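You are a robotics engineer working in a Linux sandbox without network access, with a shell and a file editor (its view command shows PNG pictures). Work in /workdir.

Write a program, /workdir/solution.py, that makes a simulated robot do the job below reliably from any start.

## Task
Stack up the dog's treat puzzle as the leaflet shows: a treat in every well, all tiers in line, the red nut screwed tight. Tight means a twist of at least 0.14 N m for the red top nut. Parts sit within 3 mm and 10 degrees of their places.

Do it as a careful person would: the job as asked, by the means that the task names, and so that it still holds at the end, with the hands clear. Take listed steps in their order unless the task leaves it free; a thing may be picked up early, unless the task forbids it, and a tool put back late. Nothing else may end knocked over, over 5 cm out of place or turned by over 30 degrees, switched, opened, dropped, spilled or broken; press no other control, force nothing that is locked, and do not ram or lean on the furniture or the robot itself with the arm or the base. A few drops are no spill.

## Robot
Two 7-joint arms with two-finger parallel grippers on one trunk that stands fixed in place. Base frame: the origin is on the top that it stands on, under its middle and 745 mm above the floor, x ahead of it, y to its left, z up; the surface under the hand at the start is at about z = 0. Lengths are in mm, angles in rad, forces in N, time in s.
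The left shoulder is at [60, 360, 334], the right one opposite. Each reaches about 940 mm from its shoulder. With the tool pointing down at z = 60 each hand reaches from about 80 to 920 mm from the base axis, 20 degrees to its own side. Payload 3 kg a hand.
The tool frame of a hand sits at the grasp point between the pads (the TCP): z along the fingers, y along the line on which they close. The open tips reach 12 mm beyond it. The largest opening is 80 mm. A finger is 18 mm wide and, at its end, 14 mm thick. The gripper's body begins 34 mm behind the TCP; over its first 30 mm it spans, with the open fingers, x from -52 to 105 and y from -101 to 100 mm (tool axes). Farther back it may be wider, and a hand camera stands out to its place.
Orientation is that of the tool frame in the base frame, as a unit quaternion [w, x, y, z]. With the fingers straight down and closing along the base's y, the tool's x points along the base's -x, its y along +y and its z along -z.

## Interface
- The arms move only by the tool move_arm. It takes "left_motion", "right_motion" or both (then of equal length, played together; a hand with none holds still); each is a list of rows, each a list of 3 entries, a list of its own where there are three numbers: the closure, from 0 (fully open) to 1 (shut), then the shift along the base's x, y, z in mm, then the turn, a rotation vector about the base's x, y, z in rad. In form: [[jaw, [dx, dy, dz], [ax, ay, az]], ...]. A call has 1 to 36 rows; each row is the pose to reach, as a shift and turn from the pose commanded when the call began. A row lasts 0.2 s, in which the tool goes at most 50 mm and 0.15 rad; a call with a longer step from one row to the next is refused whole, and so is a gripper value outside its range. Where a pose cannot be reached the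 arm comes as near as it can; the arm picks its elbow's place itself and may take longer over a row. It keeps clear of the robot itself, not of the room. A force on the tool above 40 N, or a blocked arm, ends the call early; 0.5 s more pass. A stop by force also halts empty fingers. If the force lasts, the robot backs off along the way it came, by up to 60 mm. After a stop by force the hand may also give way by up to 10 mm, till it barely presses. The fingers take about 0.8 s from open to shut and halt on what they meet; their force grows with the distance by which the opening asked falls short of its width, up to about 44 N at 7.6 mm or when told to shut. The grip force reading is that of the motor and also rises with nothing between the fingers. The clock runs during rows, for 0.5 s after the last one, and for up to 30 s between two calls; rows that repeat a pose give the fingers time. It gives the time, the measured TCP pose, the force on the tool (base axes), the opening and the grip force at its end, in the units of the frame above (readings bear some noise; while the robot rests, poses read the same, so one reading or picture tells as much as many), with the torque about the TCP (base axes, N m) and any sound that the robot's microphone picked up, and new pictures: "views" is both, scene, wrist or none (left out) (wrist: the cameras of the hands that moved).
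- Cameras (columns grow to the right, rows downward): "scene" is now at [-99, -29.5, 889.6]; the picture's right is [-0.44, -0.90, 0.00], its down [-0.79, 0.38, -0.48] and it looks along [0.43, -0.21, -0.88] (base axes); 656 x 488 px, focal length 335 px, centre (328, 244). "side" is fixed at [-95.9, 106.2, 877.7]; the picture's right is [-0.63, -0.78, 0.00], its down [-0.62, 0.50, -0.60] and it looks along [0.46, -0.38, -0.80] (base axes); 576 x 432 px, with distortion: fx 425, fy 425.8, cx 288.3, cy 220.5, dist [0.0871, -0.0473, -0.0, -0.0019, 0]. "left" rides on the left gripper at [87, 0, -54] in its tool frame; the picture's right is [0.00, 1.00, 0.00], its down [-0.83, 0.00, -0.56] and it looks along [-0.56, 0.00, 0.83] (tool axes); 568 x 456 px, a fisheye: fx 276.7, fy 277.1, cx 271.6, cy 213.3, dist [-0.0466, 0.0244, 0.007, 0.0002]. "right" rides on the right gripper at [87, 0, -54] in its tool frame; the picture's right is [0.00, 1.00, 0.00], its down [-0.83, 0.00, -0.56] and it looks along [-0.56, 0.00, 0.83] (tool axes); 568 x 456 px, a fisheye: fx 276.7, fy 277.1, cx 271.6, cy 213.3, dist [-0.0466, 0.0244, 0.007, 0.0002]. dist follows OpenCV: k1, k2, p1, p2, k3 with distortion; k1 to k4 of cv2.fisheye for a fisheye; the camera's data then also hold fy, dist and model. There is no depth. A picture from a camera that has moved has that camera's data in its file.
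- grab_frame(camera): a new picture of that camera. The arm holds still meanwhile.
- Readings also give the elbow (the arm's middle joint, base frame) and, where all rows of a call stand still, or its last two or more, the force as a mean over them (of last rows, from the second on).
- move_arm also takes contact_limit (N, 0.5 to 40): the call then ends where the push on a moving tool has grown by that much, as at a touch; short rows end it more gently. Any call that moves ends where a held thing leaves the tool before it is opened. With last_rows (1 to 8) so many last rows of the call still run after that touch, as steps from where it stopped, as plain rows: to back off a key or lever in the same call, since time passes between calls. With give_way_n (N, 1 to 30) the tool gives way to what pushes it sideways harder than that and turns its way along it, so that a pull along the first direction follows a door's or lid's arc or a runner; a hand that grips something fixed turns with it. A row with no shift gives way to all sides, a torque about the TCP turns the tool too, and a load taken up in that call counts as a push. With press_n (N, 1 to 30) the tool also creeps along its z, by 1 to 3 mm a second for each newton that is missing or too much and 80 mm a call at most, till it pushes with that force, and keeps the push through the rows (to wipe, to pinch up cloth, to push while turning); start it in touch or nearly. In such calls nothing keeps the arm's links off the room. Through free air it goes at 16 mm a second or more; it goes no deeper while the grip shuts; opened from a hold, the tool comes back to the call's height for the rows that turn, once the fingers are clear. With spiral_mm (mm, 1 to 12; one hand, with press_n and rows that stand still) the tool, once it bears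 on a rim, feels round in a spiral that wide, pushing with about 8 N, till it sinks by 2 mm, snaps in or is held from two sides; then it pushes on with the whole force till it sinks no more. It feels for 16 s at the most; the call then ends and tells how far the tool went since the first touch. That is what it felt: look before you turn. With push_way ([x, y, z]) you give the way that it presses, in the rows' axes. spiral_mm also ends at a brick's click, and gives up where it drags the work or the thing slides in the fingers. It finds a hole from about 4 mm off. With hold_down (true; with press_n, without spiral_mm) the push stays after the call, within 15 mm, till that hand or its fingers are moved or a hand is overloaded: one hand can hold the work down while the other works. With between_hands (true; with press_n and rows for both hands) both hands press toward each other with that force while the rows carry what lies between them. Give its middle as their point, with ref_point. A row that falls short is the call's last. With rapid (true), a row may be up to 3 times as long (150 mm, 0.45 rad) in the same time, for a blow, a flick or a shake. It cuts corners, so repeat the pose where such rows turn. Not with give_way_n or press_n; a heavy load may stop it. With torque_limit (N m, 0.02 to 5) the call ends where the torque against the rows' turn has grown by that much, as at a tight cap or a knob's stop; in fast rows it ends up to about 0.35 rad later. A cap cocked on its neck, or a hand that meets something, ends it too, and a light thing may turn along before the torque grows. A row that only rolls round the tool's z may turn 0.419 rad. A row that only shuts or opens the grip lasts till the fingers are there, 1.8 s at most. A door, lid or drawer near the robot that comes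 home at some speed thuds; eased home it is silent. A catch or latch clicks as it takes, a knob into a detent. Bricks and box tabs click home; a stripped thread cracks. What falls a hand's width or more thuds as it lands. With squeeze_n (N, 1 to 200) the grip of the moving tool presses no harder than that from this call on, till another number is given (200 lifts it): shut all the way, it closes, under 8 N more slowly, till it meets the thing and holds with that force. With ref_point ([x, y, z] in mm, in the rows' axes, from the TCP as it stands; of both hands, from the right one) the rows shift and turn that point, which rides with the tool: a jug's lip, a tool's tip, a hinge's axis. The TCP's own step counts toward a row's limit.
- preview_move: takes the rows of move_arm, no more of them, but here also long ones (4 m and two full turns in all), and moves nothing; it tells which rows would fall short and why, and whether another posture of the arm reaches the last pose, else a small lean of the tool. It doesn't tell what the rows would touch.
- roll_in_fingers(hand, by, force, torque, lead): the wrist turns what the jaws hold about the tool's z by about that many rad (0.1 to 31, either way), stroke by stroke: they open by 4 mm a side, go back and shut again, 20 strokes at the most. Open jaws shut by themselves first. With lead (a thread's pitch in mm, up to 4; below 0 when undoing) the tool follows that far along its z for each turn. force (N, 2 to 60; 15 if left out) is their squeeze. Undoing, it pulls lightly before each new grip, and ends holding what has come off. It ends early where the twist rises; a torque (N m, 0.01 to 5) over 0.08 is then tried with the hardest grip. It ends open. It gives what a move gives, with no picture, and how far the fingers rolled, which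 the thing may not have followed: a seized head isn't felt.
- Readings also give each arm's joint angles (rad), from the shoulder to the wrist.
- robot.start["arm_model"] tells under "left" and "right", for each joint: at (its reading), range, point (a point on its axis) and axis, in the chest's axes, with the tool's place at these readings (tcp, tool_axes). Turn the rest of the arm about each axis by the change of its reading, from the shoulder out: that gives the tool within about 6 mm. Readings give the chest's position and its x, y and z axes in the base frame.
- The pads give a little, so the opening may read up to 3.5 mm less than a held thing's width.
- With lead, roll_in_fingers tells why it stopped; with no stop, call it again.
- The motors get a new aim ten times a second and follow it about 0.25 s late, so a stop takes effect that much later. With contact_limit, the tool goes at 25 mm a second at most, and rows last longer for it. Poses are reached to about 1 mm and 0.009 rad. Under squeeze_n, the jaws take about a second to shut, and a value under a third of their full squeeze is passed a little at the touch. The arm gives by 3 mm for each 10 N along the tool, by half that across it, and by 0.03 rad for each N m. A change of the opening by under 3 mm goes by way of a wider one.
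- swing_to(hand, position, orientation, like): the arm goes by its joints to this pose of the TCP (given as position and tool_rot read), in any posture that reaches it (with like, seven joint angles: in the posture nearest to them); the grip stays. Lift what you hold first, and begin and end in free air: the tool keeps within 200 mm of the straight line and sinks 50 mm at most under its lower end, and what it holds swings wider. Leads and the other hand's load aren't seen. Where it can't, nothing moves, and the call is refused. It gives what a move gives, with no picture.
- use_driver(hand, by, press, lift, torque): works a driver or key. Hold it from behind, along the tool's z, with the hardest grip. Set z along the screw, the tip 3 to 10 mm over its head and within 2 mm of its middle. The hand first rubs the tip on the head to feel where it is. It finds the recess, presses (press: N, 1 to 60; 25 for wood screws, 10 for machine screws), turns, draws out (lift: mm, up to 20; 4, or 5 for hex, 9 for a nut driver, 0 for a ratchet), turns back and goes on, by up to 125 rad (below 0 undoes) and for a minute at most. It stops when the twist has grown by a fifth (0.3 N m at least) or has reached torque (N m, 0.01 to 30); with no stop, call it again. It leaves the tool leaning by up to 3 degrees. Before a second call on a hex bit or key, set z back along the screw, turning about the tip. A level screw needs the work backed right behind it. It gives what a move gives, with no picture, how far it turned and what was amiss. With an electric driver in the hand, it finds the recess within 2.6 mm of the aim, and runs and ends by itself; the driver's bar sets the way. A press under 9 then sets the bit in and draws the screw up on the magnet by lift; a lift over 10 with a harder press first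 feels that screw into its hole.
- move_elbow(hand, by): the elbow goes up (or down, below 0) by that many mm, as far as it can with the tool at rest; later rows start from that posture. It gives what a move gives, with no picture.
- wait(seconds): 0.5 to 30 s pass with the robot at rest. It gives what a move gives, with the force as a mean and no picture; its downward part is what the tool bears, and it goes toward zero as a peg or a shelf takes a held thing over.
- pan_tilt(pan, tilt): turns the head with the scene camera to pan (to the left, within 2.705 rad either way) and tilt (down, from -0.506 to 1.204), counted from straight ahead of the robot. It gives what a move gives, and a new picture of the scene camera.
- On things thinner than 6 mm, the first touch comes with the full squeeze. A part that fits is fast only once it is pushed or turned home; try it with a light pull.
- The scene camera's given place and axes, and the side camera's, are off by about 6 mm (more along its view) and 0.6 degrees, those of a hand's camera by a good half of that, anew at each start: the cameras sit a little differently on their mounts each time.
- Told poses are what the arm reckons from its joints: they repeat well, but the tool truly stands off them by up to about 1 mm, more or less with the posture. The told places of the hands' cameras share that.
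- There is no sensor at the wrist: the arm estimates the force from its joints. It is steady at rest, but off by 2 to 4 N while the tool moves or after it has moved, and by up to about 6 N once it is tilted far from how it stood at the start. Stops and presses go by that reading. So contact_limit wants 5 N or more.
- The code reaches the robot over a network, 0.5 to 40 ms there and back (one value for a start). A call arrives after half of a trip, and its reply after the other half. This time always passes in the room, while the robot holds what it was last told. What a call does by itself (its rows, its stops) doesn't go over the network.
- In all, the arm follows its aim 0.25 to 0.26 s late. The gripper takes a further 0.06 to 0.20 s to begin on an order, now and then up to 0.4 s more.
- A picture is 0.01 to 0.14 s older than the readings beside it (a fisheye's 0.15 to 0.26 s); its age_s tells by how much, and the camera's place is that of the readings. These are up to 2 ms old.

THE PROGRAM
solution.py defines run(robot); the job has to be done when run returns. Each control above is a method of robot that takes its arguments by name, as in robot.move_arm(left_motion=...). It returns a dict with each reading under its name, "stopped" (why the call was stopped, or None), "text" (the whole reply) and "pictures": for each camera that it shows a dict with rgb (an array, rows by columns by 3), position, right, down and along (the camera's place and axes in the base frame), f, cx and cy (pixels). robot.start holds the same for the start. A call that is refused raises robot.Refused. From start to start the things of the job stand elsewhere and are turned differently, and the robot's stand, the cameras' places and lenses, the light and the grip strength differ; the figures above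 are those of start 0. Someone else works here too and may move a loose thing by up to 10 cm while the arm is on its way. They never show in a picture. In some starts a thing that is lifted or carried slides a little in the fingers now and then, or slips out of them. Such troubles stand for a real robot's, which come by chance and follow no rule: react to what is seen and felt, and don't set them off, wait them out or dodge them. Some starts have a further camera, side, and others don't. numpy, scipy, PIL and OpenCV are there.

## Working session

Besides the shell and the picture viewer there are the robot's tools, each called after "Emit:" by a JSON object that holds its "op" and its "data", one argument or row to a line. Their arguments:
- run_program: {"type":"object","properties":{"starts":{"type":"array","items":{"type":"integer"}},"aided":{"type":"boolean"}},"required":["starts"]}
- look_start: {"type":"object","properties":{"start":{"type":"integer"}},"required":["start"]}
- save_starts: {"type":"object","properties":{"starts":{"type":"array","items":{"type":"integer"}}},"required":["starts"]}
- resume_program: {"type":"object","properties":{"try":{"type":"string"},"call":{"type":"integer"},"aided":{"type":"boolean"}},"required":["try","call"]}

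Start 0 reads:
clock: 0.0
left_position: [560.5, -90.4, 328.2]
left_tool_rot: [0.0, 0.0, 1.0, 0.0]
left_wrist_force: [0.0, 0.0, 0.0]
left_moment: [0.0, 0.0, 0.0]
left_opening: 79.9
left_gripper_force: 0.1
left_joint angles: [0.675, 0.393, 0.07, 1.541, -0.03, 1.208, 0.75]
left_elbow: [210.0, 232.1, 594.1]
right_position: [406.1, -507.8, 290.2]
right_tool_rot: [0.0, 0.0, 1.0, 0.0]
right_wrist_force: [0.0, 0.0, 0.0]
right_moment: [0.0, 0.0, 0.0]
right_opening: 79.9
right_gripper_force: 0.0
right_joint angles: [-0.429, -0.48, 0.024, 2.669, 0.014, 0.955, -0.415]
right_elbow: [-4.9, -328.0, 652.1]
chest position: [-0.1, -0.0, 334.0]
chest axes: [[1.0, 0.0002, 0.0], [-0.0002, 1.0, 0.0], [0.0, 0.0, 1.0]]
head pan, tilt: [-0.45, 1.073]
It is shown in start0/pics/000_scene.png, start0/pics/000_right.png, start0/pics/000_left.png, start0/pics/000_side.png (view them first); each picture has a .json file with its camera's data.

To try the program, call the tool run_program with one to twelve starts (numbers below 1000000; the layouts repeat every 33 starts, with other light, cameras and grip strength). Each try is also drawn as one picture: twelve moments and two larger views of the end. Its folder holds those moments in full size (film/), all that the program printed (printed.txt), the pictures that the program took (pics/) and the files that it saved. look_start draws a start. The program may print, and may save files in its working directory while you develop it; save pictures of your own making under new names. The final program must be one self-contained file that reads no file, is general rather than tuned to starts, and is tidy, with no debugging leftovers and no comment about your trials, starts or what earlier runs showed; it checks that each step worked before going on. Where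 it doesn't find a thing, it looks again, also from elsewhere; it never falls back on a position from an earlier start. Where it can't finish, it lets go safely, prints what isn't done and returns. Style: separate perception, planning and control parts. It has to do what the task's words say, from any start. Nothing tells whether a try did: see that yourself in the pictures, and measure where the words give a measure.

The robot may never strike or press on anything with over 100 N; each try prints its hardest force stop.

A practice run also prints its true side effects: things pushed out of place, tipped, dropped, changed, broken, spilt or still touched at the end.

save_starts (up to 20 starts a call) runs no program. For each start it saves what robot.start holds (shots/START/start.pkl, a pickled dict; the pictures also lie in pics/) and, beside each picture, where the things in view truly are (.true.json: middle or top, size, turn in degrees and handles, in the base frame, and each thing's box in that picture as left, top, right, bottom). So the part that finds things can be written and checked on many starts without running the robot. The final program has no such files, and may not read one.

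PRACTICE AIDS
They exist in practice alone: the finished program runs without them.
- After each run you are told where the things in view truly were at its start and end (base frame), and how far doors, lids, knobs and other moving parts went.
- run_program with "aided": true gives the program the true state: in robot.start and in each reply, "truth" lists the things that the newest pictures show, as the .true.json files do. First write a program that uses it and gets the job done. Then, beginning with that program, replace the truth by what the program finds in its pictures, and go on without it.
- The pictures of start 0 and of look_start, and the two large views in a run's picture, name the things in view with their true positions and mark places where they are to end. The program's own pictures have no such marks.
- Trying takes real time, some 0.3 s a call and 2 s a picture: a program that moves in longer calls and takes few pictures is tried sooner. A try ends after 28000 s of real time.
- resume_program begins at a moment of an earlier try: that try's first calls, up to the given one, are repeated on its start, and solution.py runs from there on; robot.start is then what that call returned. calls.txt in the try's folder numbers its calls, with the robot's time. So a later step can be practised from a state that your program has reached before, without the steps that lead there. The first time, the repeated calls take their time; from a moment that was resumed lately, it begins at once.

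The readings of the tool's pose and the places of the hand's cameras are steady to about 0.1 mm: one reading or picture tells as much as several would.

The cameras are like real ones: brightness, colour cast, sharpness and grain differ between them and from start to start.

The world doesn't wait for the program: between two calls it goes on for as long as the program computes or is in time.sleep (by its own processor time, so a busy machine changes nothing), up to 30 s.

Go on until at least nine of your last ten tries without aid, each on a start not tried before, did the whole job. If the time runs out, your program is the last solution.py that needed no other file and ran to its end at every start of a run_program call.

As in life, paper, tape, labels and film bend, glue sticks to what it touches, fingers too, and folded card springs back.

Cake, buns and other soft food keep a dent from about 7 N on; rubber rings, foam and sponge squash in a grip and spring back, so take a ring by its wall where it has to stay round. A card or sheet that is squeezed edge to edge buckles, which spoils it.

```bash
cd /workdir; ls -laR . | head -60; cat start0/pics/*.json; nproc; free -g; python3 -V
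```

```text
.:
total 16
drwxr-xr-x  4 agent agent 4096 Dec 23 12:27 .
drwxr-xr-x 22 root  root  4096 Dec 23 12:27 ..
drwxr-xr-x  2 agent agent 4096 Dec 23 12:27 pics
drwxr-xr-x  3 agent agent 4096 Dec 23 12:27 start0

./pics:
total 8
drwxr-xr-x 2 agent agent 4096 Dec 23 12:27 .
drwxr-xr-x 4 agent agent 4096 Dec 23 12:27 ..

./start0:
total 12
drwxr-xr-x 3 agent agent 4096 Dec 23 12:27 .
drwxr-xr-x 4 agent agent 4096 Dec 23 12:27 ..
drwxr-xr-x 2 agent agent 4096 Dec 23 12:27 pics

./start0/pics:
total 1696
drwxr-xr-x 2 agent agent   4096 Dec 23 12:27 .
drwxr-xr-x 3 agent agent   4096 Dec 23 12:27 ..
-rw-r--r-- 1 agent agent    269 Jan  1  1970 000_left.json
-rw-r--r-- 1 agent agent 424698 Jan  1  1970 000_left.png
-rw-r--r-- 1 agent agent    266 Jan  1  1970 000_right.json
-rw-r--r-- 1 agent agent 356419 Jan  1  1970 000_right.png
-rw-r--r-- 1 agent agent    195 Jan  1  1970 000_scene.json
-rw-r--r-- 1 agent agent 549878 Jan  1  1970 000_scene.png
-rw-r--r-- 1 agent agent    272 Jan  1  1970 000_side.json
-rw-r--r-- 1 agent agent 369361 Jan  1  1970 000_side.png
{"position": [473.6, -89.6, 380.9], "right": [-0.0004, 1.0, -0.0007], "down": [0.8268, 0.0007, 0.5625], "along": [0.5625, -0.0004, -0.8268], "f": 276.7, "cx": 271.6, "cy": 213.3, "fy": 277.1, "dist": [-0.0466, 0.0244, 0.007, 0.0002], "model": "fisheye", "age_s": 0.202}{"position": [319.1, -507.6, 344.5], "right": [-0.0009, 1.0, -0.0005], "down": [0.8272, 0.0011, 0.562], "along": [0.562, 0.0001, -0.8272], "f": 276.7, "cx": 271.6, "cy": 213.3, "fy": 277.1, "dist": [-0.0466, 0.0244, 0.007, 0.0002], "model": "fisheye", "age_s": 0.19}{"position": [-99.0, -29.5, 889.6], "right": [-0.4355, -0.9002, 0.0], "down": [-0.7912, 0.3828, -0.4769], "along": [0.4293, -0.2077, -0.879], "f": 335.3, "cx": 328.0, "cy": 244.0, "age_s":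 0.093}{"position": [-95.9, 106.2, 877.7], "right": [-0.6293, -0.7771, 0.0], "down": [-0.6234, 0.5049, -0.597], "along": [0.4639, -0.3757, -0.8022], "f": 425.0, "cx": 288.3, "cy": 220.5, "fy": 425.8, "dist": [0.0871, -0.0473, -0.0, -0.0019, 0], "model": "radial", "age_s": 0.108}2
               total        used        free      shared  buff/cache   available
Mem:               3           0           3           0           0           3
Swap:              0           0           0
Python 3.13.15
```

View /workdir/start0/pics/000_scene.png

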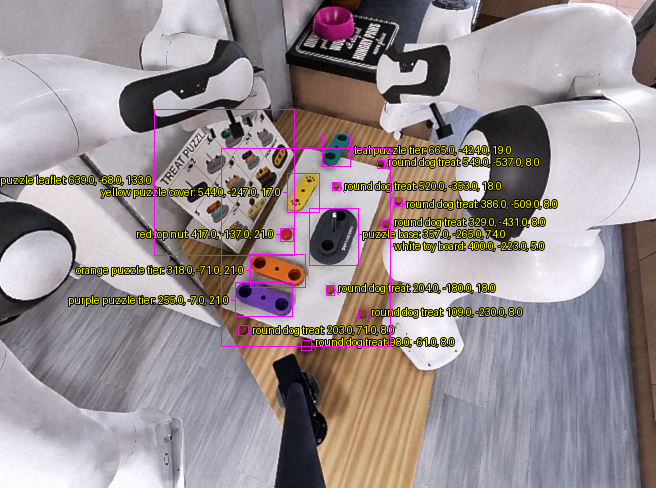

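View /workdir/start0/pics/000_right.png

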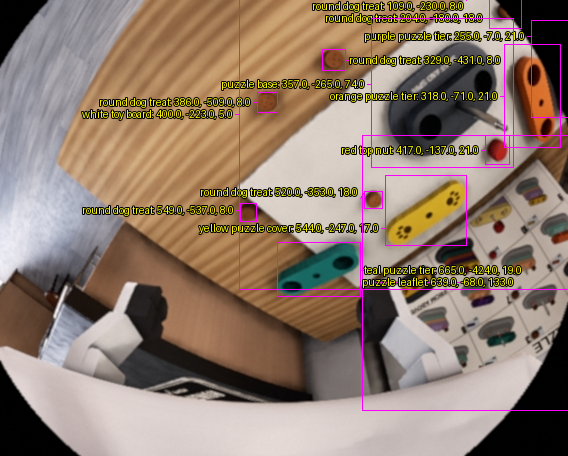

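View /workdir/start0/pics/000_left.png

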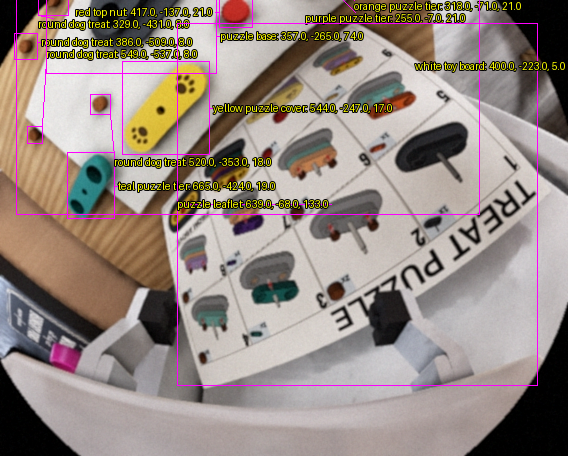

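View /workdir/start0/pics/000_side.png

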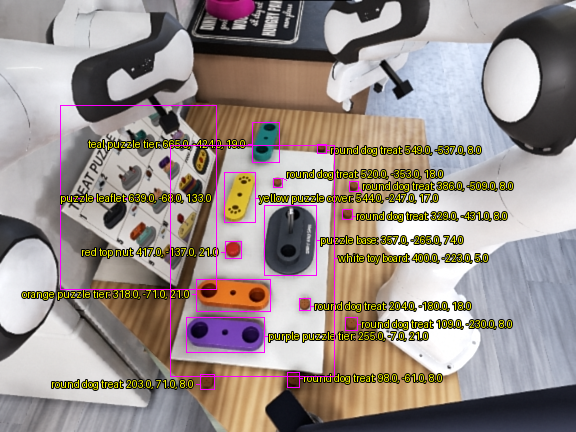

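Emit:
{"op": "save_starts", "data": {
  "starts": [0,1,2,3,4,5,6,7,8,9,10,11,12,13,14,15,16,17,18,19]
}}

```text
shots/0: start.pkl, pics/000_scene.true.json, pics/000_right.true.json, pics/000_left.true.json, pics/000_side.true.json
shots/1: start.pkl, pics/000_scene.true.json, pics/000_right.true.json, pics/000_left.true.json, pics/000_side.true.json
shots/2: start.pkl, pics/000_scene.true.json, pics/000_right.true.json, pics/000_left.true.json, pics/000_side.true.json
shots/3: start.pkl, pics/000_scene.true.json, pics/000_right.true.json, pics/000_left.true.json, pics/000_side.true.json
shots/4: start.pkl, pics/000_scene.true.json, pics/000_right.true.json, pics/000_left.true.json, pics/000_side.true.json
shots/5: start.pkl, pics/000_scene.true.json, pics/000_right.true.json, pics/000_left.true.json, pics/000_side.true.json
shots/6: start.pkl, pics/000_scene.true.json, pics/000_right.true.json, pics/000_left.true.json, pics/000_side.true.json
shots/7: start.pkl, pics/000_scene.true.json, pics/000_right.true.json, pics/000_left.true.json, pics/000_side.true.json
shots/8: start.pkl, pics/000_scene.true.json, pics/000_right.true.json, pics/000_left.true.json, pics/000_side.true.json
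shots/9: start.pkl, pics/000_scene.true.json, pics/000_right.true.json, pics/000_left.true.json, pics/000_side.true.json
shots/10: start.pkl, pics/000_scene.true.json, pics/000_right.true.json, pics/000_left.true.json, pics/000_side.true.json
shots/11: start.pkl, pics/000_scene.true.json, pics/000_right.true.json, pics/000_left.true.json, pics/000_side.true.json
shots/12: start.pkl, pics/000_scene.true.json, pics/000_right.true.json, pics/000_left.true.json, pics/000_side.true.json
shots/13: start.pkl, pics/000_scene.true.json, pics/000_right.true.json, pics/000_left.true.json, pics/000_side.true.json
shots/14: start.pkl, pics/000_scene.true.json, pics/000_right.true.json, pics/000_left.true.json, pics/000_side.true.json
shots/15: start.pkl, pics/000_scene.true.json, pics/000_right.true.json, pics/000_left.true.json, pics/000_side.true.json
shots/16: start.pkl, pics/000_scene.true.json, pics/000_right.true.json, pics/000_left.true.json, pics/000_side.true.json
shots/17: start.pkl, pics/000_scene.true.json, pics/000_right.true.json, pics/000_left.true.json, pics/000_side.true.json
shots/18: start.pkl, pics/000_scene.true.json, pics/000_right.true.json, pics/000_left.true.json, pics/000_side.true.json
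shots/19: start.pkl, pics/000_scene.true.json, pics/000_right.true.json, pics/000_left.true.json, pics/000_side.true.json
```

Emit:
{"op": "look_start", "data": {
  "start": 1
}}

```text
clock: 0.0
left_position: [477.8, -81.7, 364.5]
left_tool_rot: [0.0, 0.0, 1.0, 0.0]
left_wrist_force: [0.0, 0.0, 0.0]
left_moment: [0.0, 0.0, 0.0]
left_opening: 79.9
left_gripper_force: 0.0
left_joint angles: [0.204, 0.201, 0.66, 1.775, -0.131, 1.21, 0.901]
left_elbow: [174.0, 284.7, 631.1]
right_position: [371.7, -559.2, 270.8]
right_tool_rot: [0.0, 0.0, 1.0, 0.001]
right_wrist_force: [0.0, 0.0, 0.0]
right_moment: [0.0, 0.0, 0.0]
right_opening: 79.9
right_gripper_force: 0.0
right_joint angles: [-0.618, -0.469, 0.049, 2.714, 0.03, 0.897, -0.592]
right_elbow: [6.1, -316.1, 653.1]
chest position: [0.1, 0.1, 333.9]
chest axes: [[1.0, 0.0002, 0.0], [-0.0002, 1.0, 0.0], [0.0, 0.0, 1.0]]
head pan, tilt: [-0.22, 1.103]
pictures: runs/002_start1/pics/000_scene.png, runs/002_start1/pics/000_right.png, runs/002_start1/pics/000_left.png, runs/002_start1/pics/000_side.png
```

```bash
cd /workdir; ls -R shots/0; cat shots/0/pics/000_scene.true.json; echo; python3 -c "
import pickle
s=pickle.load(open('shots/0/start.pkl','rb'))
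for k,v in s.items():
    if k=='pictures':
        for c,p in v.items(): print(c,{a:(b if a!='rgb' else b.shape) for a,b in p.items()})
    else: print(k,repr(v))
"; pip list 2>/dev/null
```

```text
shots/0:
pics
start.pkl

shots/0/pics:
000_left.json
000_left.png
000_left.true.json
000_right.json
000_right.png
000_right.true.json
000_scene.json
000_scene.png
000_scene.true.json
000_side.json
000_side.png
000_side.true.json
{"time_s": 0.0, "things": [{"name": "teal puzzle tier", "centre": [665.0, -424.0, 19.0], "size": [160.0, 54.0, 22.0], "yaw": -49.0, "tilt": 6, "foot_top_z": [-1.0, 39.0], "box": [322, 133, 350, 166]}, {"name": "orange puzzle tier", "centre": [318.0, -71.0, 21.0], "size": [160.0, 54.0, 22.0], "yaw": -135.0, "tilt": 0, "foot_top_z": [10.0, 32.0], "box": [250, 254, 305, 287]}, {"name": "purple puzzle tier", "centre": [255.0, -7.0, 21.0], "size": [160.0, 54.0, 22.0], "yaw": -135.0, "tilt": 0, "foot_top_z": [10.0, 32.0], "box": [235, 282, 292, 316]}, {"name": "yellow puzzle cover", "centre": [544.0, -247.0, 17.0], "size": [160.0, 54.0, 14.0], "yaw": 130.0, "tilt": 0, "foot_top_z": [10.0, 24.0], "box": [287, 173, 319, 212]}, {"name": "round dog treat", "centre": [109.0, -230.0, 8.0], "size": [24.0, 23.0, 15.0], "yaw": 94.0, "tilt": 0, "foot_top_z": [0.0, 15.0], "box": [358, 309, 367, 319]}, {"name": "round dog treat", "centre": [204.0, -180.0, 18.0], "size": [24.0, 23.0, 15.0], "yaw": -38.0, "tilt": 0, "foot_top_z": [10.0, 25.0], "box": [326, 285, 334, 295]}, {"name": "round dog treat", "centre": [329.0, -431.0, 8.0], "size": [24.0, 23.0, 15.0], "yaw": -3.0, "tilt": 0, "foot_top_z": [0.0, 15.0], "box": [382, 220, 390, 228]}, {"name": "round dog treat", "centre": [549.0, -537.0, 8.0], "size": [24.0, 23.0, 15.0], "yaw": -50.0, "tilt": 0, "foot_top_z": [0.0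, 15.0], "box": [377, 160, 384, 168]}, {"name": "round dog treat", "centre": [98.0, -61.0, 8.0], "size": [24.0, 23.0, 15.0], "yaw": -103.0, "tilt": 0, "foot_top_z": [0.0, 15.0], "box": [301, 340, 311, 350]}, {"name": "round dog treat", "centre": [520.0, -353.0, 18.0], "size": [24.0, 23.0, 15.0], "yaw": -95.0, "tilt": 0, "foot_top_z": [10.0, 25.0], "box": [332, 182, 340, 190]}, {"name": "round dog treat", "centre": [203.0, 71.0, 8.0], "size": [24.0, 23.0, 15.0], "yaw": -164.0, "tilt": 0, "foot_top_z": [0.0, 15.0], "box": [238, 325, 248, 335]}, {"name": "round dog treat", "centre": [386.0, -509.0, 8.0], "size": [24.0, 23.0, 15.0], "yaw": 159.0, "tilt": 0, "foot_top_z": [0.0, 15.0], "box": [394, 197, 402, 206]}, {"name": "red top nut", "centre": [417.0, -137.0, 21.0], "size": [36.0, 36.0, 22.0], "yaw": -88.0, "tilt": 0, "foot_top_z": [10.0, 33.0], "box": [280, 228, 293, 241]}, {"name": "puzzle leaflet", "centre": [639.0, -68.0, 133.0], "size": [420.0, 193.0, 265.0], "yaw": -45.0, "tilt": 0, "foot_top_z": [0.0, 265.0], "box": [154, 109, 294, 255]}, {"name": "puzzle base", "centre": [357.0, -265.0, 74.0], "size": [200.0, 120.0, 127.0], "yaw": -45.0, "tilt": 0, "foot_top_z": [10.0, 137.0], "box": [309, 208, 358, 265]}, {"name": "white toy board", "centre": [400.0, -223.0, 5.0], "size": [620.0, 310.0, 10.0], "yaw": -45.0, "tilt": 0, "foot_top_z": [0.0, 10.0], "box": [221, 148, 390, 346]}]}
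stopped None
text 'clock: 0.0\nleft_position: [560.5, -90.4, 328.2]\nleft_tool_rot: [0.0, 0.0, 1.0, 0.0]\nleft_wrist_force: [0.0, 0.0, 0.0]\nleft_moment: [0.0, 0.0, 0.0]\nleft_opening: 79.9\nleft_gripper_force: 0.1\nleft_joint angles: [0.675, 0.393, 0.07, 1.541, -0.03, 1.208, 0.75]\nleft_elbow: [210.0, 232.1, 594.1]\nright_position: [406.1, -507.8, 290.2]\nright_tool_rot: [0.0, 0.0, 1.0, 0.0]\nright_wrist_force: [0.0, 0.0, 0.0]\nright_moment: [0.0, 0.0, 0.0]\nright_opening: 79.9\nright_gripper_force: 0.0\nright_joint angles: [-0.429, -0.48, 0.024, 2.669, 0.014, 0.955, -0.415]\nright_elbow: [-4.9, -328.0, 652.1]\nchest position: [-0.1, -0.0, 334.0]\nchest axes: [[1.0, 0.0002, 0.0], [-0.0002, 1.0, 0.0], [0.0, 0.0, 1.0]]\nhead pan, tilt: [-0.45, 1.073]'
clock 0.0
left_position [560.5, -90.4, 328.2]
left_tool_rot [0.0, 0.0, 1.0, 0.0]
left_wrist_force [0.0, 0.0, 0.0]
left_moment [0.0, 0.0, 0.0]
left_opening 79.9
left_gripper_force 0.1
left_joint angles [0.675, 0.393, 0.07, 1.541, -0.03, 1.208, 0.75]
left_elbow [210.0, 232.1, 594.1]
right_position [406.1, -507.8, 290.2]
right_tool_rot [0.0, 0.0, 1.0, 0.0]
right_wrist_force [0.0, 0.0, 0.0]
right_moment [0.0, 0.0, 0.0]
right_opening 79.9
right_gripper_force 0.0
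right_joint angles [-0.429, -0.48, 0.024, 2.669, 0.014, 0.955, -0.415]
right_elbow [-4.9, -328.0, 652.1]
chest position [-0.1, -0.0, 334.0]
chest axes [[1.0, 0.0002, 0.0], [-0.0002, 1.0, 0.0], [0.0, 0.0, 1.0]]
head pan, tilt [-0.45, 1.073]
scene {'position': array([-99. , -29.5, 889.6]), 'right': array([-0.4355, -0.9002,  0.    ]), 'down': array([-0.7912,  0.3828, -0.4769]), 'along': array([ 0.4293, -0.2077, -0.879 ]), 'f': 335.3, 'cx': 328.0, 'cy': 244.0, 'age_s': 0.093, 'rgb': (488, 656, 3)}
right {'position': array([ 319.1, -507.6,  344.5]), 'right': array([-9.e-04,  1.e+00, -5.e-04]), 'down': array([0.8272, 0.0011, 0.562 ]), 'along': array([ 5.620e-01,  1.000e-04, -8.272e-01]), 'f': 276.7, 'cx': 271.6, 'cy': 213.3, 'fy': 277.1, 'dist': array([-0.0466,  0.0244,  0.007 ,  0.0002]), 'model': 'fisheye', 'age_s': 0.19, 'rgb': (456, 568, 3)}
left {'position': array([473.6, -89.6, 380.9]), 'right': array([-4.e-04,  1.e+00, -7.e-04]), 'down': array([8.268e-01, 7.000e-04, 5.625e-01]), 'along': array([ 5.625e-01, -4.000e-04, -8.268e-01]), 'f': 276.7, 'cx': 271.6, 'cy': 213.3, 'fy': 277.1, 'dist': array([-0.0466,  0.0244,  0.007 ,  0.0002]), 'model': 'fisheye', 'age_s': 0.202, 'rgb': (456, 568, 3)}
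side {'position': array([-95.9, 106.2, 877.7]), 'right': array([-0.6293, -0.7771,  0.    ]), 'down': array([-0.6234,  0.5049, -0.597 ]), 'along': array([ 0.4639, -0.3757, -0.8022]), 'f': 425.0, 'cx': 288.3, 'cy': 220.5, 'fy': 425.8, 'dist': array([ 0.0871, -0.0473, -0.    , -0.0019,  0.    ]), 'model': 'radial', 'age_s': 0.108, 'rgb': (432, 576, 3)}
arm_model {'left': {'at': [0.67509, 0.3934, 0.06999, 1.54078, -0.0288, 1.20812, 0.74979], 'range': [[-2.86234, 2.86234], [-1.72788, 1.72788], [-2.86234, 2.86234], [0.10472, 3.03687], [-2.86234, 2.86234], [-0.57596, 3.12414], [-3.64774, 2.07694]], 'point': [[60.0, 360.0, 0.0], [60.0, 360.0, 0.0], [154.6, 284.3, 291.9], [210.3, 232.3, 260.3], [496.0, -30.6, 201.3], [496.0, -30.6, 201.3], [560.5, -90.6, 94.3]], 'axis': [[0.0, 0.0, -1.0], [0.625, 0.7806, 0.0], [-0.2993, 0.2396, -0.9236], [0.6738, 0.7384, -0.0268], [-0.6842, 0.6373, 0.3546], [0.6816, 0.7317, 0.0001], [-0.0002, 0.0, 1.0]], 'slides': [False, False, False, False, False, False, False], 'tcp': [560.5, -90.6, -5.7], 'tool_axes': [[-1.0, 0.0001, -0.0002], [0.0001, 1.0, 0.0], [0.0002, 0.0, -1.0]]}, 'right': {'at': [-0.42918, -0.47927, 0.02496, 2.66774, 0.01449, 0.954, -0.41574], 'range': [[-2.86234, 2.86234], [-1.72788, 1.72788], [-2.86234, 2.86234], [0.10472, 3.03687], [-2.86234, 2.86234], [-0.57596, 3.12414], [-3.64774, 2.07694]], 'point': [[60.0, -360.0, 0.0], [60.0, -360.0, 0.0], [-72.5, -299.4, 280.4], [-5.1, -327.9, 318.5], [325.5, -472.4, 163.3], [325.5, -472.4, 163.3], [406.0, -507.8, 56.2]], 'axis': [[0.0, 0.0, 1.0], [0.4161, 0.9093, 0.0], [-0.4194, 0.1919, 0.8873], [0.3958, 0.9183, -0.0115], [0.746, -0.3288, -0.5792], [0.4035, 0.915, 0.0003], [-0.0006, 0.0006, -1.0]], 'slides': [False, False, False, False, False, False, False], 'tcp': [405.9, -507.8, -43.8], 'tool_axes':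 [[-1.0, -0.0004, 0.0006], [-0.0004, 1.0, 0.0006], [-0.0006, 0.0006, -1.0]]}}
```

Emit:
{"op": "save_starts", "data": {
  "starts": [20,21,22,23,24,25,26,27,28,29,30,31,32]
}}

```text
shots/20: start.pkl, pics/000_scene.true.json, pics/000_right.true.json, pics/000_left.true.json, pics/000_side.true.json
shots/21: start.pkl, pics/000_scene.true.json, pics/000_right.true.json, pics/000_left.true.json, pics/000_side.true.json
shots/22: start.pkl, pics/000_scene.true.json, pics/000_right.true.json, pics/000_left.true.json, pics/000_side.true.json
shots/23: start.pkl, pics/000_scene.true.json, pics/000_right.true.json, pics/000_left.true.json, pics/000_side.true.json
shots/24: start.pkl, pics/000_scene.true.json, pics/000_right.true.json, pics/000_left.true.json, pics/000_side.true.json
shots/25: start.pkl, pics/000_scene.true.json, pics/000_right.true.json, pics/000_left.true.json, pics/000_side.true.json
shots/26: start.pkl, pics/000_scene.true.json, pics/000_right.true.json, pics/000_left.true.json, pics/000_side.true.json
shots/27: start.pkl, pics/000_scene.true.json, pics/000_right.true.json, pics/000_left.true.json, pics/000_side.true.json
shots/28: start.pkl, pics/000_scene.true.json, pics/000_right.true.json, pics/000_left.true.json, pics/000_side.true.json
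shots/29: start.pkl, pics/000_scene.true.json, pics/000_right.true.json, pics/000_left.true.json, pics/000_side.true.json
shots/30: start.pkl, pics/000_scene.true.json, pics/000_right.true.json, pics/000_left.true.json, pics/000_side.true.json
shots/31: start.pkl, pics/000_scene.true.json, pics/000_right.true.json, pics/000_left.true.json, pics/000_side.true.json
shots/32: start.pkl, pics/000_scene.true.json, pics/000_right.true.json, pics/000_left.true.json, pics/000_side.true.json
```

```bash
cd /workdir; cat > tools_truth.py <<'E'
import json,glob,pickle
def truth(s):
    T={}
    for f in sorted(glob.glob(f'shots/{s}/pics/*.true.json')):
        for t in json.load(open(f))['things']:
            T[(t['name'],tuple(t['centre']))]=t
    return list(T.values())
def start(s): return pickle.load(open(f'shots/{s}/start.pkl','rb'))
E
python3 -c "
from tools_truth import *
for s in range(33):
    T=truth(s); st=start(s)
    print('==',s,st['left_position'],st['right_position'],st['head pan, tilt'],'side' in st, st['scene']['position'], st['scene']['f'], st['scene']['rgb'].shape, st['left']['rgb'].shape, st['left']['f'], st['left'].get('model'))
    tr=[t for t in T if 'treat' in t['name']]
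    print('   treats',len(tr),tr[0]['name'],tr[0]['size'],[tuple(int(x) for x in t['centre']) for t in tr])
    for t in T:
        if 'treat' not in t['name']: print('  ',t['name'],[int(x) for x in t['centre']],[int(x) for x in t['size']],t['yaw'],t['tilt'],t['foot_top_z'])
" > all.txt; head -150 all.txt
```

```text
Traceback (most recent call last):
  File "<string>", line 5, in <module>
    print('==',s,st['left_position'],st['right_position'],st['head pan, tilt'],'side' in st, st['scene']['position'], st['scene']['f'], st['scene']['rgb'].shape, st['left']['rgb'].shape, st['left']['f'], st['left'].get('model'))
                                                                                             ~~^^^^^^^^^
KeyError: 'scene'
```

```bash
cd /workdir; mkdir -p v; python3 -c "
from tools_truth import *
import numpy as np, cv2
for k in range(0,33,6):
    ims=[cv2.resize(start(s)['scene']['rgb'],(656,488)) if s<33 else np.zeros((488,656,3),np.uint8) for s in range(k,k+6)]
    m=np.vstack([np.hstack(ims[:3]),np.hstack(ims[3:])])
    cv2.imwrite(f'v/m{k}.png',m[...,::-1])
"
```

```text
Traceback (most recent call last):
  File "<string>", line 5, in <module>
    ims=[cv2.resize(start(s)['scene']['rgb'],(656,488)) if s<33 else np.zeros((488,656,3),np.uint8) for s in range(k,k+6)]
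                    ~~~~~~~~^^^^^^^^^
KeyError: 'scene'
```

```bash
cd /workdir; python3 -c "
from tools_truth import *
for s in range(33):
    T=truth(s); st=start(s); P=st['pictures']
    print('==',s,st['left_position'],st['right_position'],st['head pan, tilt'],'side' in P, P['scene']['position'], P['scene']['f'], P['scene']['rgb'].shape, P['left']['rgb'].shape, P['left']['f'], P['left'].get('model'))
    tr=[t for t in T if 'treat' in t['name']]
    print('   treats',len(tr),tr[0]['name'],tr[0]['size'],[tuple(int(x) for x in t['centre']) for t in tr])
    for t in T:
        if 'treat' not in t['name']: print('  ',t['name'],[int(x) for x in t['centre']],[int(x) for x in t['size']],t['yaw'],t['tilt'],t['foot_top_z'])
" > all.txt; head -130 all.txt
```

```text
== 0 [560.5, -90.4, 328.2] [406.1, -507.8, 290.2] [-0.45, 1.073] True [-99.  -29.5 889.6] 335.3 (488, 656, 3) (456, 568, 3) 276.7 fisheye
   treats 8 round dog treat [24.0, 23.0, 15.0] [(109, -230, 8), (204, -180, 18), (329, -431, 8), (549, -537, 8), (98, -61, 8), (520, -353, 18), (203, 71, 8), (386, -509, 8)]
   teal puzzle tier [665, -424, 19] [160, 54, 22] -49.0 6 [-1.0, 39.0]
   orange puzzle tier [318, -71, 21] [160, 54, 22] -135.0 0 [10.0, 32.0]
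   purple puzzle tier [255, -7, 21] [160, 54, 22] -135.0 0 [10.0, 32.0]
   yellow puzzle cover [544, -247, 17] [160, 54, 14] 130.0 0 [10.0, 24.0]
   red top nut [417, -137, 21] [36, 36, 22] -88.0 0 [10.0, 33.0]
   puzzle leaflet [639, -68, 133] [420, 193, 265] -45.0 0 [0.0, 265.0]
   puzzle base [357, -265, 74] [200, 120, 127] -45.0 0 [10.0, 137.0]
   white toy board [400, -223, 5] [620, 310, 10] -45.0 0 [0.0, 10.0]
== 1 [477.8, -81.7, 364.5] [371.7, -559.2, 270.8] [-0.22, 1.103] True [-96.  -14.3 887.7] 322.1 (488, 656, 3) (456, 568, 3) 276.7 fisheye
   treats 8 round dog treat [24.0, 23.0, 15.0] [(480, -264, 18), (371, -129, 18), (185, -272, 8), (663, -327, 18), (99, -214, 8), (499, -217, 18), (474, -93, 18), (511, -156, 18)]
   teal puzzle tier [663, -447, 16] [160, 54, 22] 63.0 8 [-1.0, 34.0]
   orange puzzle tier [269, 38, 21] [160, 54, 22] -57.0 0 [10.0, 32.0]
   purple puzzle tier [151, 25, 17] [160, 54, 22] -43.0 5 [-1.0, 36.0]
   yellow puzzle cover [522, -352, 17] [160, 54, 14] 47.0 0 [10.0, 24.0]
   red top nut [403, -460, 18] [36, 36, 22] 133.0 24 [0.0, 36.0]
   puzzle leaflet [661, -90, 133] [420, 193, 265] -46.0 0 [0.0, 265.0]
   puzzle base [357, -265, 74] [200, 120, 127] -45.0 0 [10.0, 137.0]
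   white toy board [400, -223, 5] [620, 310, 10] -45.0 0 [0.0, 10.0]
== 2 [599.7, -85.7, 258.9] [402.4, -547.7, 288.3] [-0.443, 1.066] True [-98.3 -29.3 890.2] 291.1 (488, 656, 3) (456, 568, 3) 276.7 fisheye
   treats 8 round dog treat [24.0, 23.0, 15.0] [(91, -192, 8), (421, -528, 8), (172, 42, 8), (374, -459, 8), (271, -351, 8), (421, -133, 18), (216, 57, 12), (554, -293, 18)]
   teal puzzle tier [615, -368, 21] [160, 54, 22] -135.0 0 [10.0, 32.0]
   orange puzzle tier [318, -71, 21] [160, 54, 22] -135.0 0 [10.0, 32.0]
   purple puzzle tier [255, -7, 21] [160, 54, 22] -135.0 0 [10.0, 32.0]
   yellow puzzle cover [653, -453, 12] [160, 54, 14] -142.0 11 [0.0, 24.0]
   red top nut [200, -274, 11] [36, 36, 22] -112.0 0 [0.0, 23.0]
   puzzle leaflet [629, -64, 133] [420, 193, 265] -45.0 0 [0.0, 265.0]
   white toy board [400, -223, 5] [620, 310, 10] -45.0 0 [0.0, 10.0]
   puzzle base [357, -265, 74] [200, 120, 127] -45.0 0 [10.0, 137.0]
== 3 [484.7, -7.8, 331.4] [426.9, -391.3, 355.0] [-0.244, 1.08] True [-94.8 -16.3 889.2] 290.9 (488, 656, 3) (456, 568, 3) 276.7 fisheye
   treats 8 round dog treat [24.0, 23.0, 15.0] [(278, -381, 8), (501, -412, 18), (414, -95, 18), (464, -215, 18), (97, -72, 12), (495, -182, 18), (449, -160, 18), (445, -505, 12)]
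   teal puzzle tier [680, -409, 19] [160, 54, 22] 121.0 6 [-1.0, 39.0]
   orange puzzle tier [318, -71, 21] [160, 54, 22] -135.0 0 [10.0, 32.0]
   purple puzzle tier [196, 50, 18] [160, 54, 22] 3.0 7 [-2.0, 38.0]
   yellow puzzle cover [552, -304, 17] [160, 54, 14] -135.0 0 [10.0, 24.0]
   red top nut [471, -112, 21] [36, 36, 22] 139.0 0 [10.0, 33.0]
   puzzle leaflet [635, -63, 133] [420, 193, 265] -45.0 0 [0.0, 265.0]
   puzzle base [357, -265, 74] [200, 120, 127] -45.0 0 [10.0, 137.0]
   white toy board [400, -223, 5] [620, 310, 10] -45.0 0 [0.0, 10.0]
== 4 [533.3, -34.0, 290.5] [330.9, -484.6, 274.2] [-0.503, 1.082] True [-101.2  -32.3  889. ] 260.8 (488, 656, 3) (456, 568, 3) 276.7 fisheye
   treats 8 round dog treat [24.0, 23.0, 15.0] [(263, -354, 8), (166, -274, 8), (206, 80, 8), (378, -462, 8), (419, -186, 18), (537, -510, 18), (71, -170, 8), (500, -182, 18)]
   teal puzzle tier [654, -460, 16] [160, 54, 22] 27.0 7 [-1.0, 34.0]
   orange puzzle tier [325, 11, 21] [160, 54, 22] -37.0 0 [10.0, 32.0]
   purple puzzle tier [204, -55, 21] [160, 54, 22] -141.0 0 [10.0, 32.0]
   yellow puzzle cover [552, -304, 17] [160, 54, 14] -135.0 0 [10.0, 24.0]
   red top nut [386, -109, 21] [36, 36, 22] 0.0 0 [10.0, 33.0]
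   puzzle leaflet [629, -64, 133] [420, 193, 265] -45.0 0 [0.0, 265.0]
   puzzle base [357, -265, 74] [200, 120, 127] -45.0 0 [10.0, 137.0]
   white toy board [400, -223, 5] [620, 310, 10] -45.0 0 [0.0, 10.0]
== 5 [518.9, -94.1, 352.9] [370.3, -486.0, 313.6] [-0.361, 1.072] True [-96.6 -24.1 889.8] 324.5 (488, 656, 3) (456, 568, 3) 276.7 fisheye
   treats 8 round dog treat [24.0, 23.0, 15.0] [(140, -107, 18), (383, -449, 12), (131, -251, 8), (485, -393, 18), (95, -165, 8), (216, -325, 8), (307, -393, 8), (624, -461, 12)]
   teal puzzle tier [690, -411, 18] [160, 54, 22] -28.0 6 [-1.0, 38.0]
   orange puzzle tier [368, -69, 21] [160, 54, 22] -62.0 0 [10.0, 32.0]
   purple puzzle tier [183, 36, 17] [160, 54, 22] -150.0 10 [-1.0, 35.0]
   yellow puzzle cover [473, -536, 15] [160, 54, 14] 74.0 7 [-2.0, 32.0]
   red top nut [510, -163, 21] [36, 36, 22] -153.0 0 [10.0, 33.0]
   puzzle leaflet [629, -64, 133] [420, 193, 265] -45.0 0 [0.0, 265.0]
   puzzle base [357, -265, 74] [200, 120, 127] -45.0 0 [10.0, 137.0]
   white toy board [400, -223, 5] [620, 310, 10] -45.0 0 [0.0, 10.0]
== 6 [623.3, -11.9, 344.9] [372.8, -445.7, 317.0] [-0.672, 1.002] True [-103.2  -45.2  894.7] 253.8 (488, 656, 3) (456, 568, 3) 276.7 fisheye
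   treats 8 round dog treat [24.0, 23.0, 15.0] [(190, -175, 18), (364, -425, 8), (397, -143, 18), (578, -495, 13), (243, -170, 18), (547, -530, 12), (125, -36, 8), (485, -404, 18)]
   teal puzzle tier [453, -544, 11] [160, 54, 22] 140.0 0 [0.0, 22.0]
   orange puzzle tier [318, -71, 21] [160, 54, 22] -135.0 0 [10.0, 32.0]
   purple puzzle tier [251, 35, 21] [160, 54, 22] 25.0 0 [10.0, 32.0]
   yellow puzzle cover [552, -304, 17] [160, 54, 14] -135.0 0 [10.0, 24.0]
   red top nut [438, -209, 21] [36, 36, 22] -102.0 0 [10.0, 33.0]
   puzzle leaflet [629, -64, 133] [420, 193, 265] -45.0 0 [0.0, 265.0]
   puzzle base [357, -265, 74] [200, 120, 127] -45.0 0 [10.0, 137.0]
   white toy board [400, -223, 5] [620, 310, 10] -45.0 0 [0.0, 10.0]
== 7 [550.2, -85.3, 333.5] [367.6, -526.0, 316.7] [-0.297, 1.075] True [-95.3 -19.8 889.6] 308.8 (488, 656, 3) (456, 568, 3) 276.7 fisheye
   treats 8 round dog treat [24.0, 23.0, 15.0] [(294, 64, 18), (364, -141, 18), (382, -85, 18), (581, -385, 18), (215, -345, 8), (298, -327, 18), (129, -151, 18), (435, -518, 8)]
   teal puzzle tier [670, -362, 21] [160, 54, 22] 152.0 0 [10.0, 32.0]
   orange puzzle tier [318, -71, 21] [160, 54, 22] -135.0 0 [10.0, 32.0]
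   purple puzzle tier [172, -4, 19] [160, 54, 22] 48.0 17 [0.0, 39.0]
   yellow puzzle cover [552, -304, 17] [160, 54, 14] -135.0 0 [10.0, 24.0]
   red top nut [480, -190, 21] [36, 36, 22] -68.0 0 [10.0, 33.0]
   puzzle leaflet [647, -79, 133] [420, 193, 265] -43.0 0 [0.0, 265.0]
   white toy board [400, -223, 5] [620, 310, 10] -45.0 0 [0.0, 10.0]
   puzzle base [357, -265, 74] [200, 120, 127] -45.0 0 [10.0, 137.0]
== 8 [556.3, -61.6, 296.0] [472.5, -478.5, 284.3] [-0.314, 1.077] True [-95.9 -21.  889.5] 331.0 (488, 656, 3) (456, 568, 3) 276.7 fisheye
   treats 8 round dog treat [24.0, 23.0, 15.0] [(495, -243, 18), (467, -527, 12), (445, -99, 18), (480, -361, 18), (418, -128, 18), (504, -310, 18), (465, -169, 18), (443, -225, 18)]
   teal puzzle tier [617, -423, 21] [160, 54, 22] -39.0 0 [10.0, 32.0]
   orange puzzle tier [197, 9, 21] [160, 54, 22] -27.0 0 [10.0, 32.0]
   purple puzzle tier [207, -325, 11] [160, 54, 22] 123.0 0 [0.0, 22.0]
   yellow puzzle cover [699, -357, 17] [160, 54, 14] -55.0 0 [10.0, 24.0]
   red top nut [317, -86, 21] [36, 36, 22] 68.0 0 [10.0, 33.0]
   puzzle leaflet [643, -65, 133] [420, 193, 265] -45.0 0 [0.0, 265.0]
   puzzle base [357, -265, 74] [200, 120, 127] -45.0 0 [10.0, 137.0]
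   white toy board [400, -223, 5] [620, 310, 10] -45.0 0 [0.0, 10.0]
== 9 [484.0, -29.2, 293.5] [429.7, -517.8, 256.9] [-0.468, 1.063] True [-98.8 -30.9 890.5] 244.8 (488, 656, 3) (456, 568, 3) 276.7 fisheye
   treats 8 round dog treat [24.0, 23.0, 15.0] [(244, -306, 8), (516, -295, 18), (197, -216, 18), (282, -393, 8), (209, -276, 12), (511, -193, 18), (144, -247, 8), (373, -482, 8)]
   teal puzzle tier [700, -406, 17] [160, 54, 22] -161.0 8 [-1.0, 35.0]
   orange puzzle tier [417, -97, 21] [160, 54, 22] 123.0 0 [10.0, 32.0]
   purple puzzle tier [216, -11, 21] [160, 54, 22] -110.0 0 [10.0, 32.0]
   yellow puzzle cover [564, -324, 17] [160, 54, 14] -135.0 0 [10.0, 24.0]
   red top nut [460, -459, 21] [36, 36, 22] 44.0 0 [10.0, 33.0]
   puzzle leaflet [629, -64, 133] [420, 193, 265] -45.0 0 [0.0, 265.0]
   puzzle base [357, -265, 74] [200, 120, 127] -45.0 0 [10.0, 137.0]
   white toy board [400, -223, 5] [620, 310, 10] -45.0 0 [0.0, 10.0]
== 10 [557.4, -103.0, 364.2] [328.7, -486.1, 364.4] [-0.461, 1.052] True [-98.  -30.8 891.1] 307.0 (488, 656, 3) (456, 568, 3) 276.7 fisheye
   treats 8 round dog treat [24.0, 23.0, 15.0] [(184, -308, 8), (591, -489, 8), (357, -138, 18), (644, -308, 18), (337, -426, 8), (413, -443, 18), (126, -243, 8), (424, -495, 8)]
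   teal puzzle tier [678, -406, 17] [160, 54, 22] 43.0 13 [0.0, 34.0]
   orange puzzle tier [516, -165, 21] [160, 54, 22] 133.0 0 [10.0, 32.0]
   purple puzzle tier [221, -41, 21] [160, 54, 22] -156.0 0 [10.0, 32.0]
   yellow puzzle cover [552, -304, 17] [160, 54, 14] -135.0 0 [10.0, 24.0]
   red top nut [609, -356, 21] [36, 36, 22] 48.0 0 [10.0, 33.0]
   puzzle leaflet [629, -64, 133] [420, 193, 265] -46.0 0 [0.0, 265.0]
   puzzle base [357, -265, 74] [200, 120, 127] -45.0 0 [10.0, 137.0]
   white toy board [400, -223, 5] [620, 310, 10] -45.0 0 [0.0, 10.0]
== 11 [518.2, -37.7, 268.1] [361.8, -398.9, 278.7] [-0.442, 1.066] True [-98.4 -29.1 890.1] 284.1 (488, 656, 3) (456, 568, 3) 276.7 fisheye
   treats 8 round dog treat [24.0, 23.0, 15.0] [(120, -252, 8), (458, -545, 8), (98, -158, 8), (212, -276, 8), (364, -128, 18), (501, -519, 18), (262, -322, 8), (346, -433, 8)]
   teal puzzle tier [707, -386, 17] [160, 54, 22] -133.0 12 [0.0, 33.0]
   orange puzzle tier [301, -86, 21] [160, 54, 22] -131.0 0 [10.0, 32.0]
   purple puzzle tier [252, 38, 21] [160, 54, 22] -164.0 0 [10.0, 32.0]
   yellow puzzle cover [552, -304, 17] [160, 54, 14] -135.0 0 [10.0, 24.0]
   red top nut [414, -157, 21] [36, 36, 22] 40.0 0 [10.0, 33.0]
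   puzzle leaflet [629, -64, 133] [420, 193, 265] -45.0 0 [0.0, 265.0]
   puzzle base [357, -265, 74] [200, 120, 127] -45.0 0 [10.0, 137.0]
   white toy board [400, -223, 5] [620, 310, 10] -45.0 0 [0.0, 10.0]
== 12 [601.4, -98.8, 309.2] [365.0, -415.7, 285.4] [-0.414, 1.047] True [-96.3 -28.  891.5] 298.7 (488, 656, 3) (456, 568, 3) 276.7 fisheye
   treats 8 round dog treat [24.0, 23.0, 15.0] [(438, -207, 18), (405, -506, 8), (190, -100, 18), (448, -554, 8), (156, -6, 12), (235, -294, 8), (268, -329, 8), (496, -239, 18)]
   teal puzzle tier [648, -407, 21] [160, 54, 22] -19.0 0 [10.0, 32.0]
   orange puzzle tier [349, -116, 21] [160, 54, 22] 135.0 0 [10.0, 32.0]
   purple puzzle tier [255, -7, 21] [160, 54, 22] -135.0 0 [10.0, 32.0]
   yellow puzzle cover [552, -304, 17] [160, 54, 14] -135.0 0 [10.0, 24.0]
   red top nut [453, -124, 21] [36, 36, 22] 110.0 0 [10.0, 33.0]
   puzzle leaflet [629, -64, 133] [420, 193, 265] -45.0 0 [0.0, 265.0]
   puzzle base [357, -265, 74] [200, 120, 127] -45.0 0 [10.0, 137.0]
   white toy board [400, -223, 5] [620, 310, 10] -45.0 0 [0.0, 10.0]
```

```bash
cd /workdir; mkdir -p v; python3 -c "
from tools_truth import *
import numpy as np, cv2
for k in range(0,33,6):
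    ims=[cv2.resize(start(s)['pictures']['scene']['rgb'],(656,488)) if s<33 else np.zeros((488,656,3),np.uint8) for s in range(k,k+6)]
    m=np.vstack([np.hstack(ims[:3]),np.hstack(ims[3:])])
    cv2.imwrite(f'v/m{k}.png',m[...,::-1])
"
```

```text
(no output)
```

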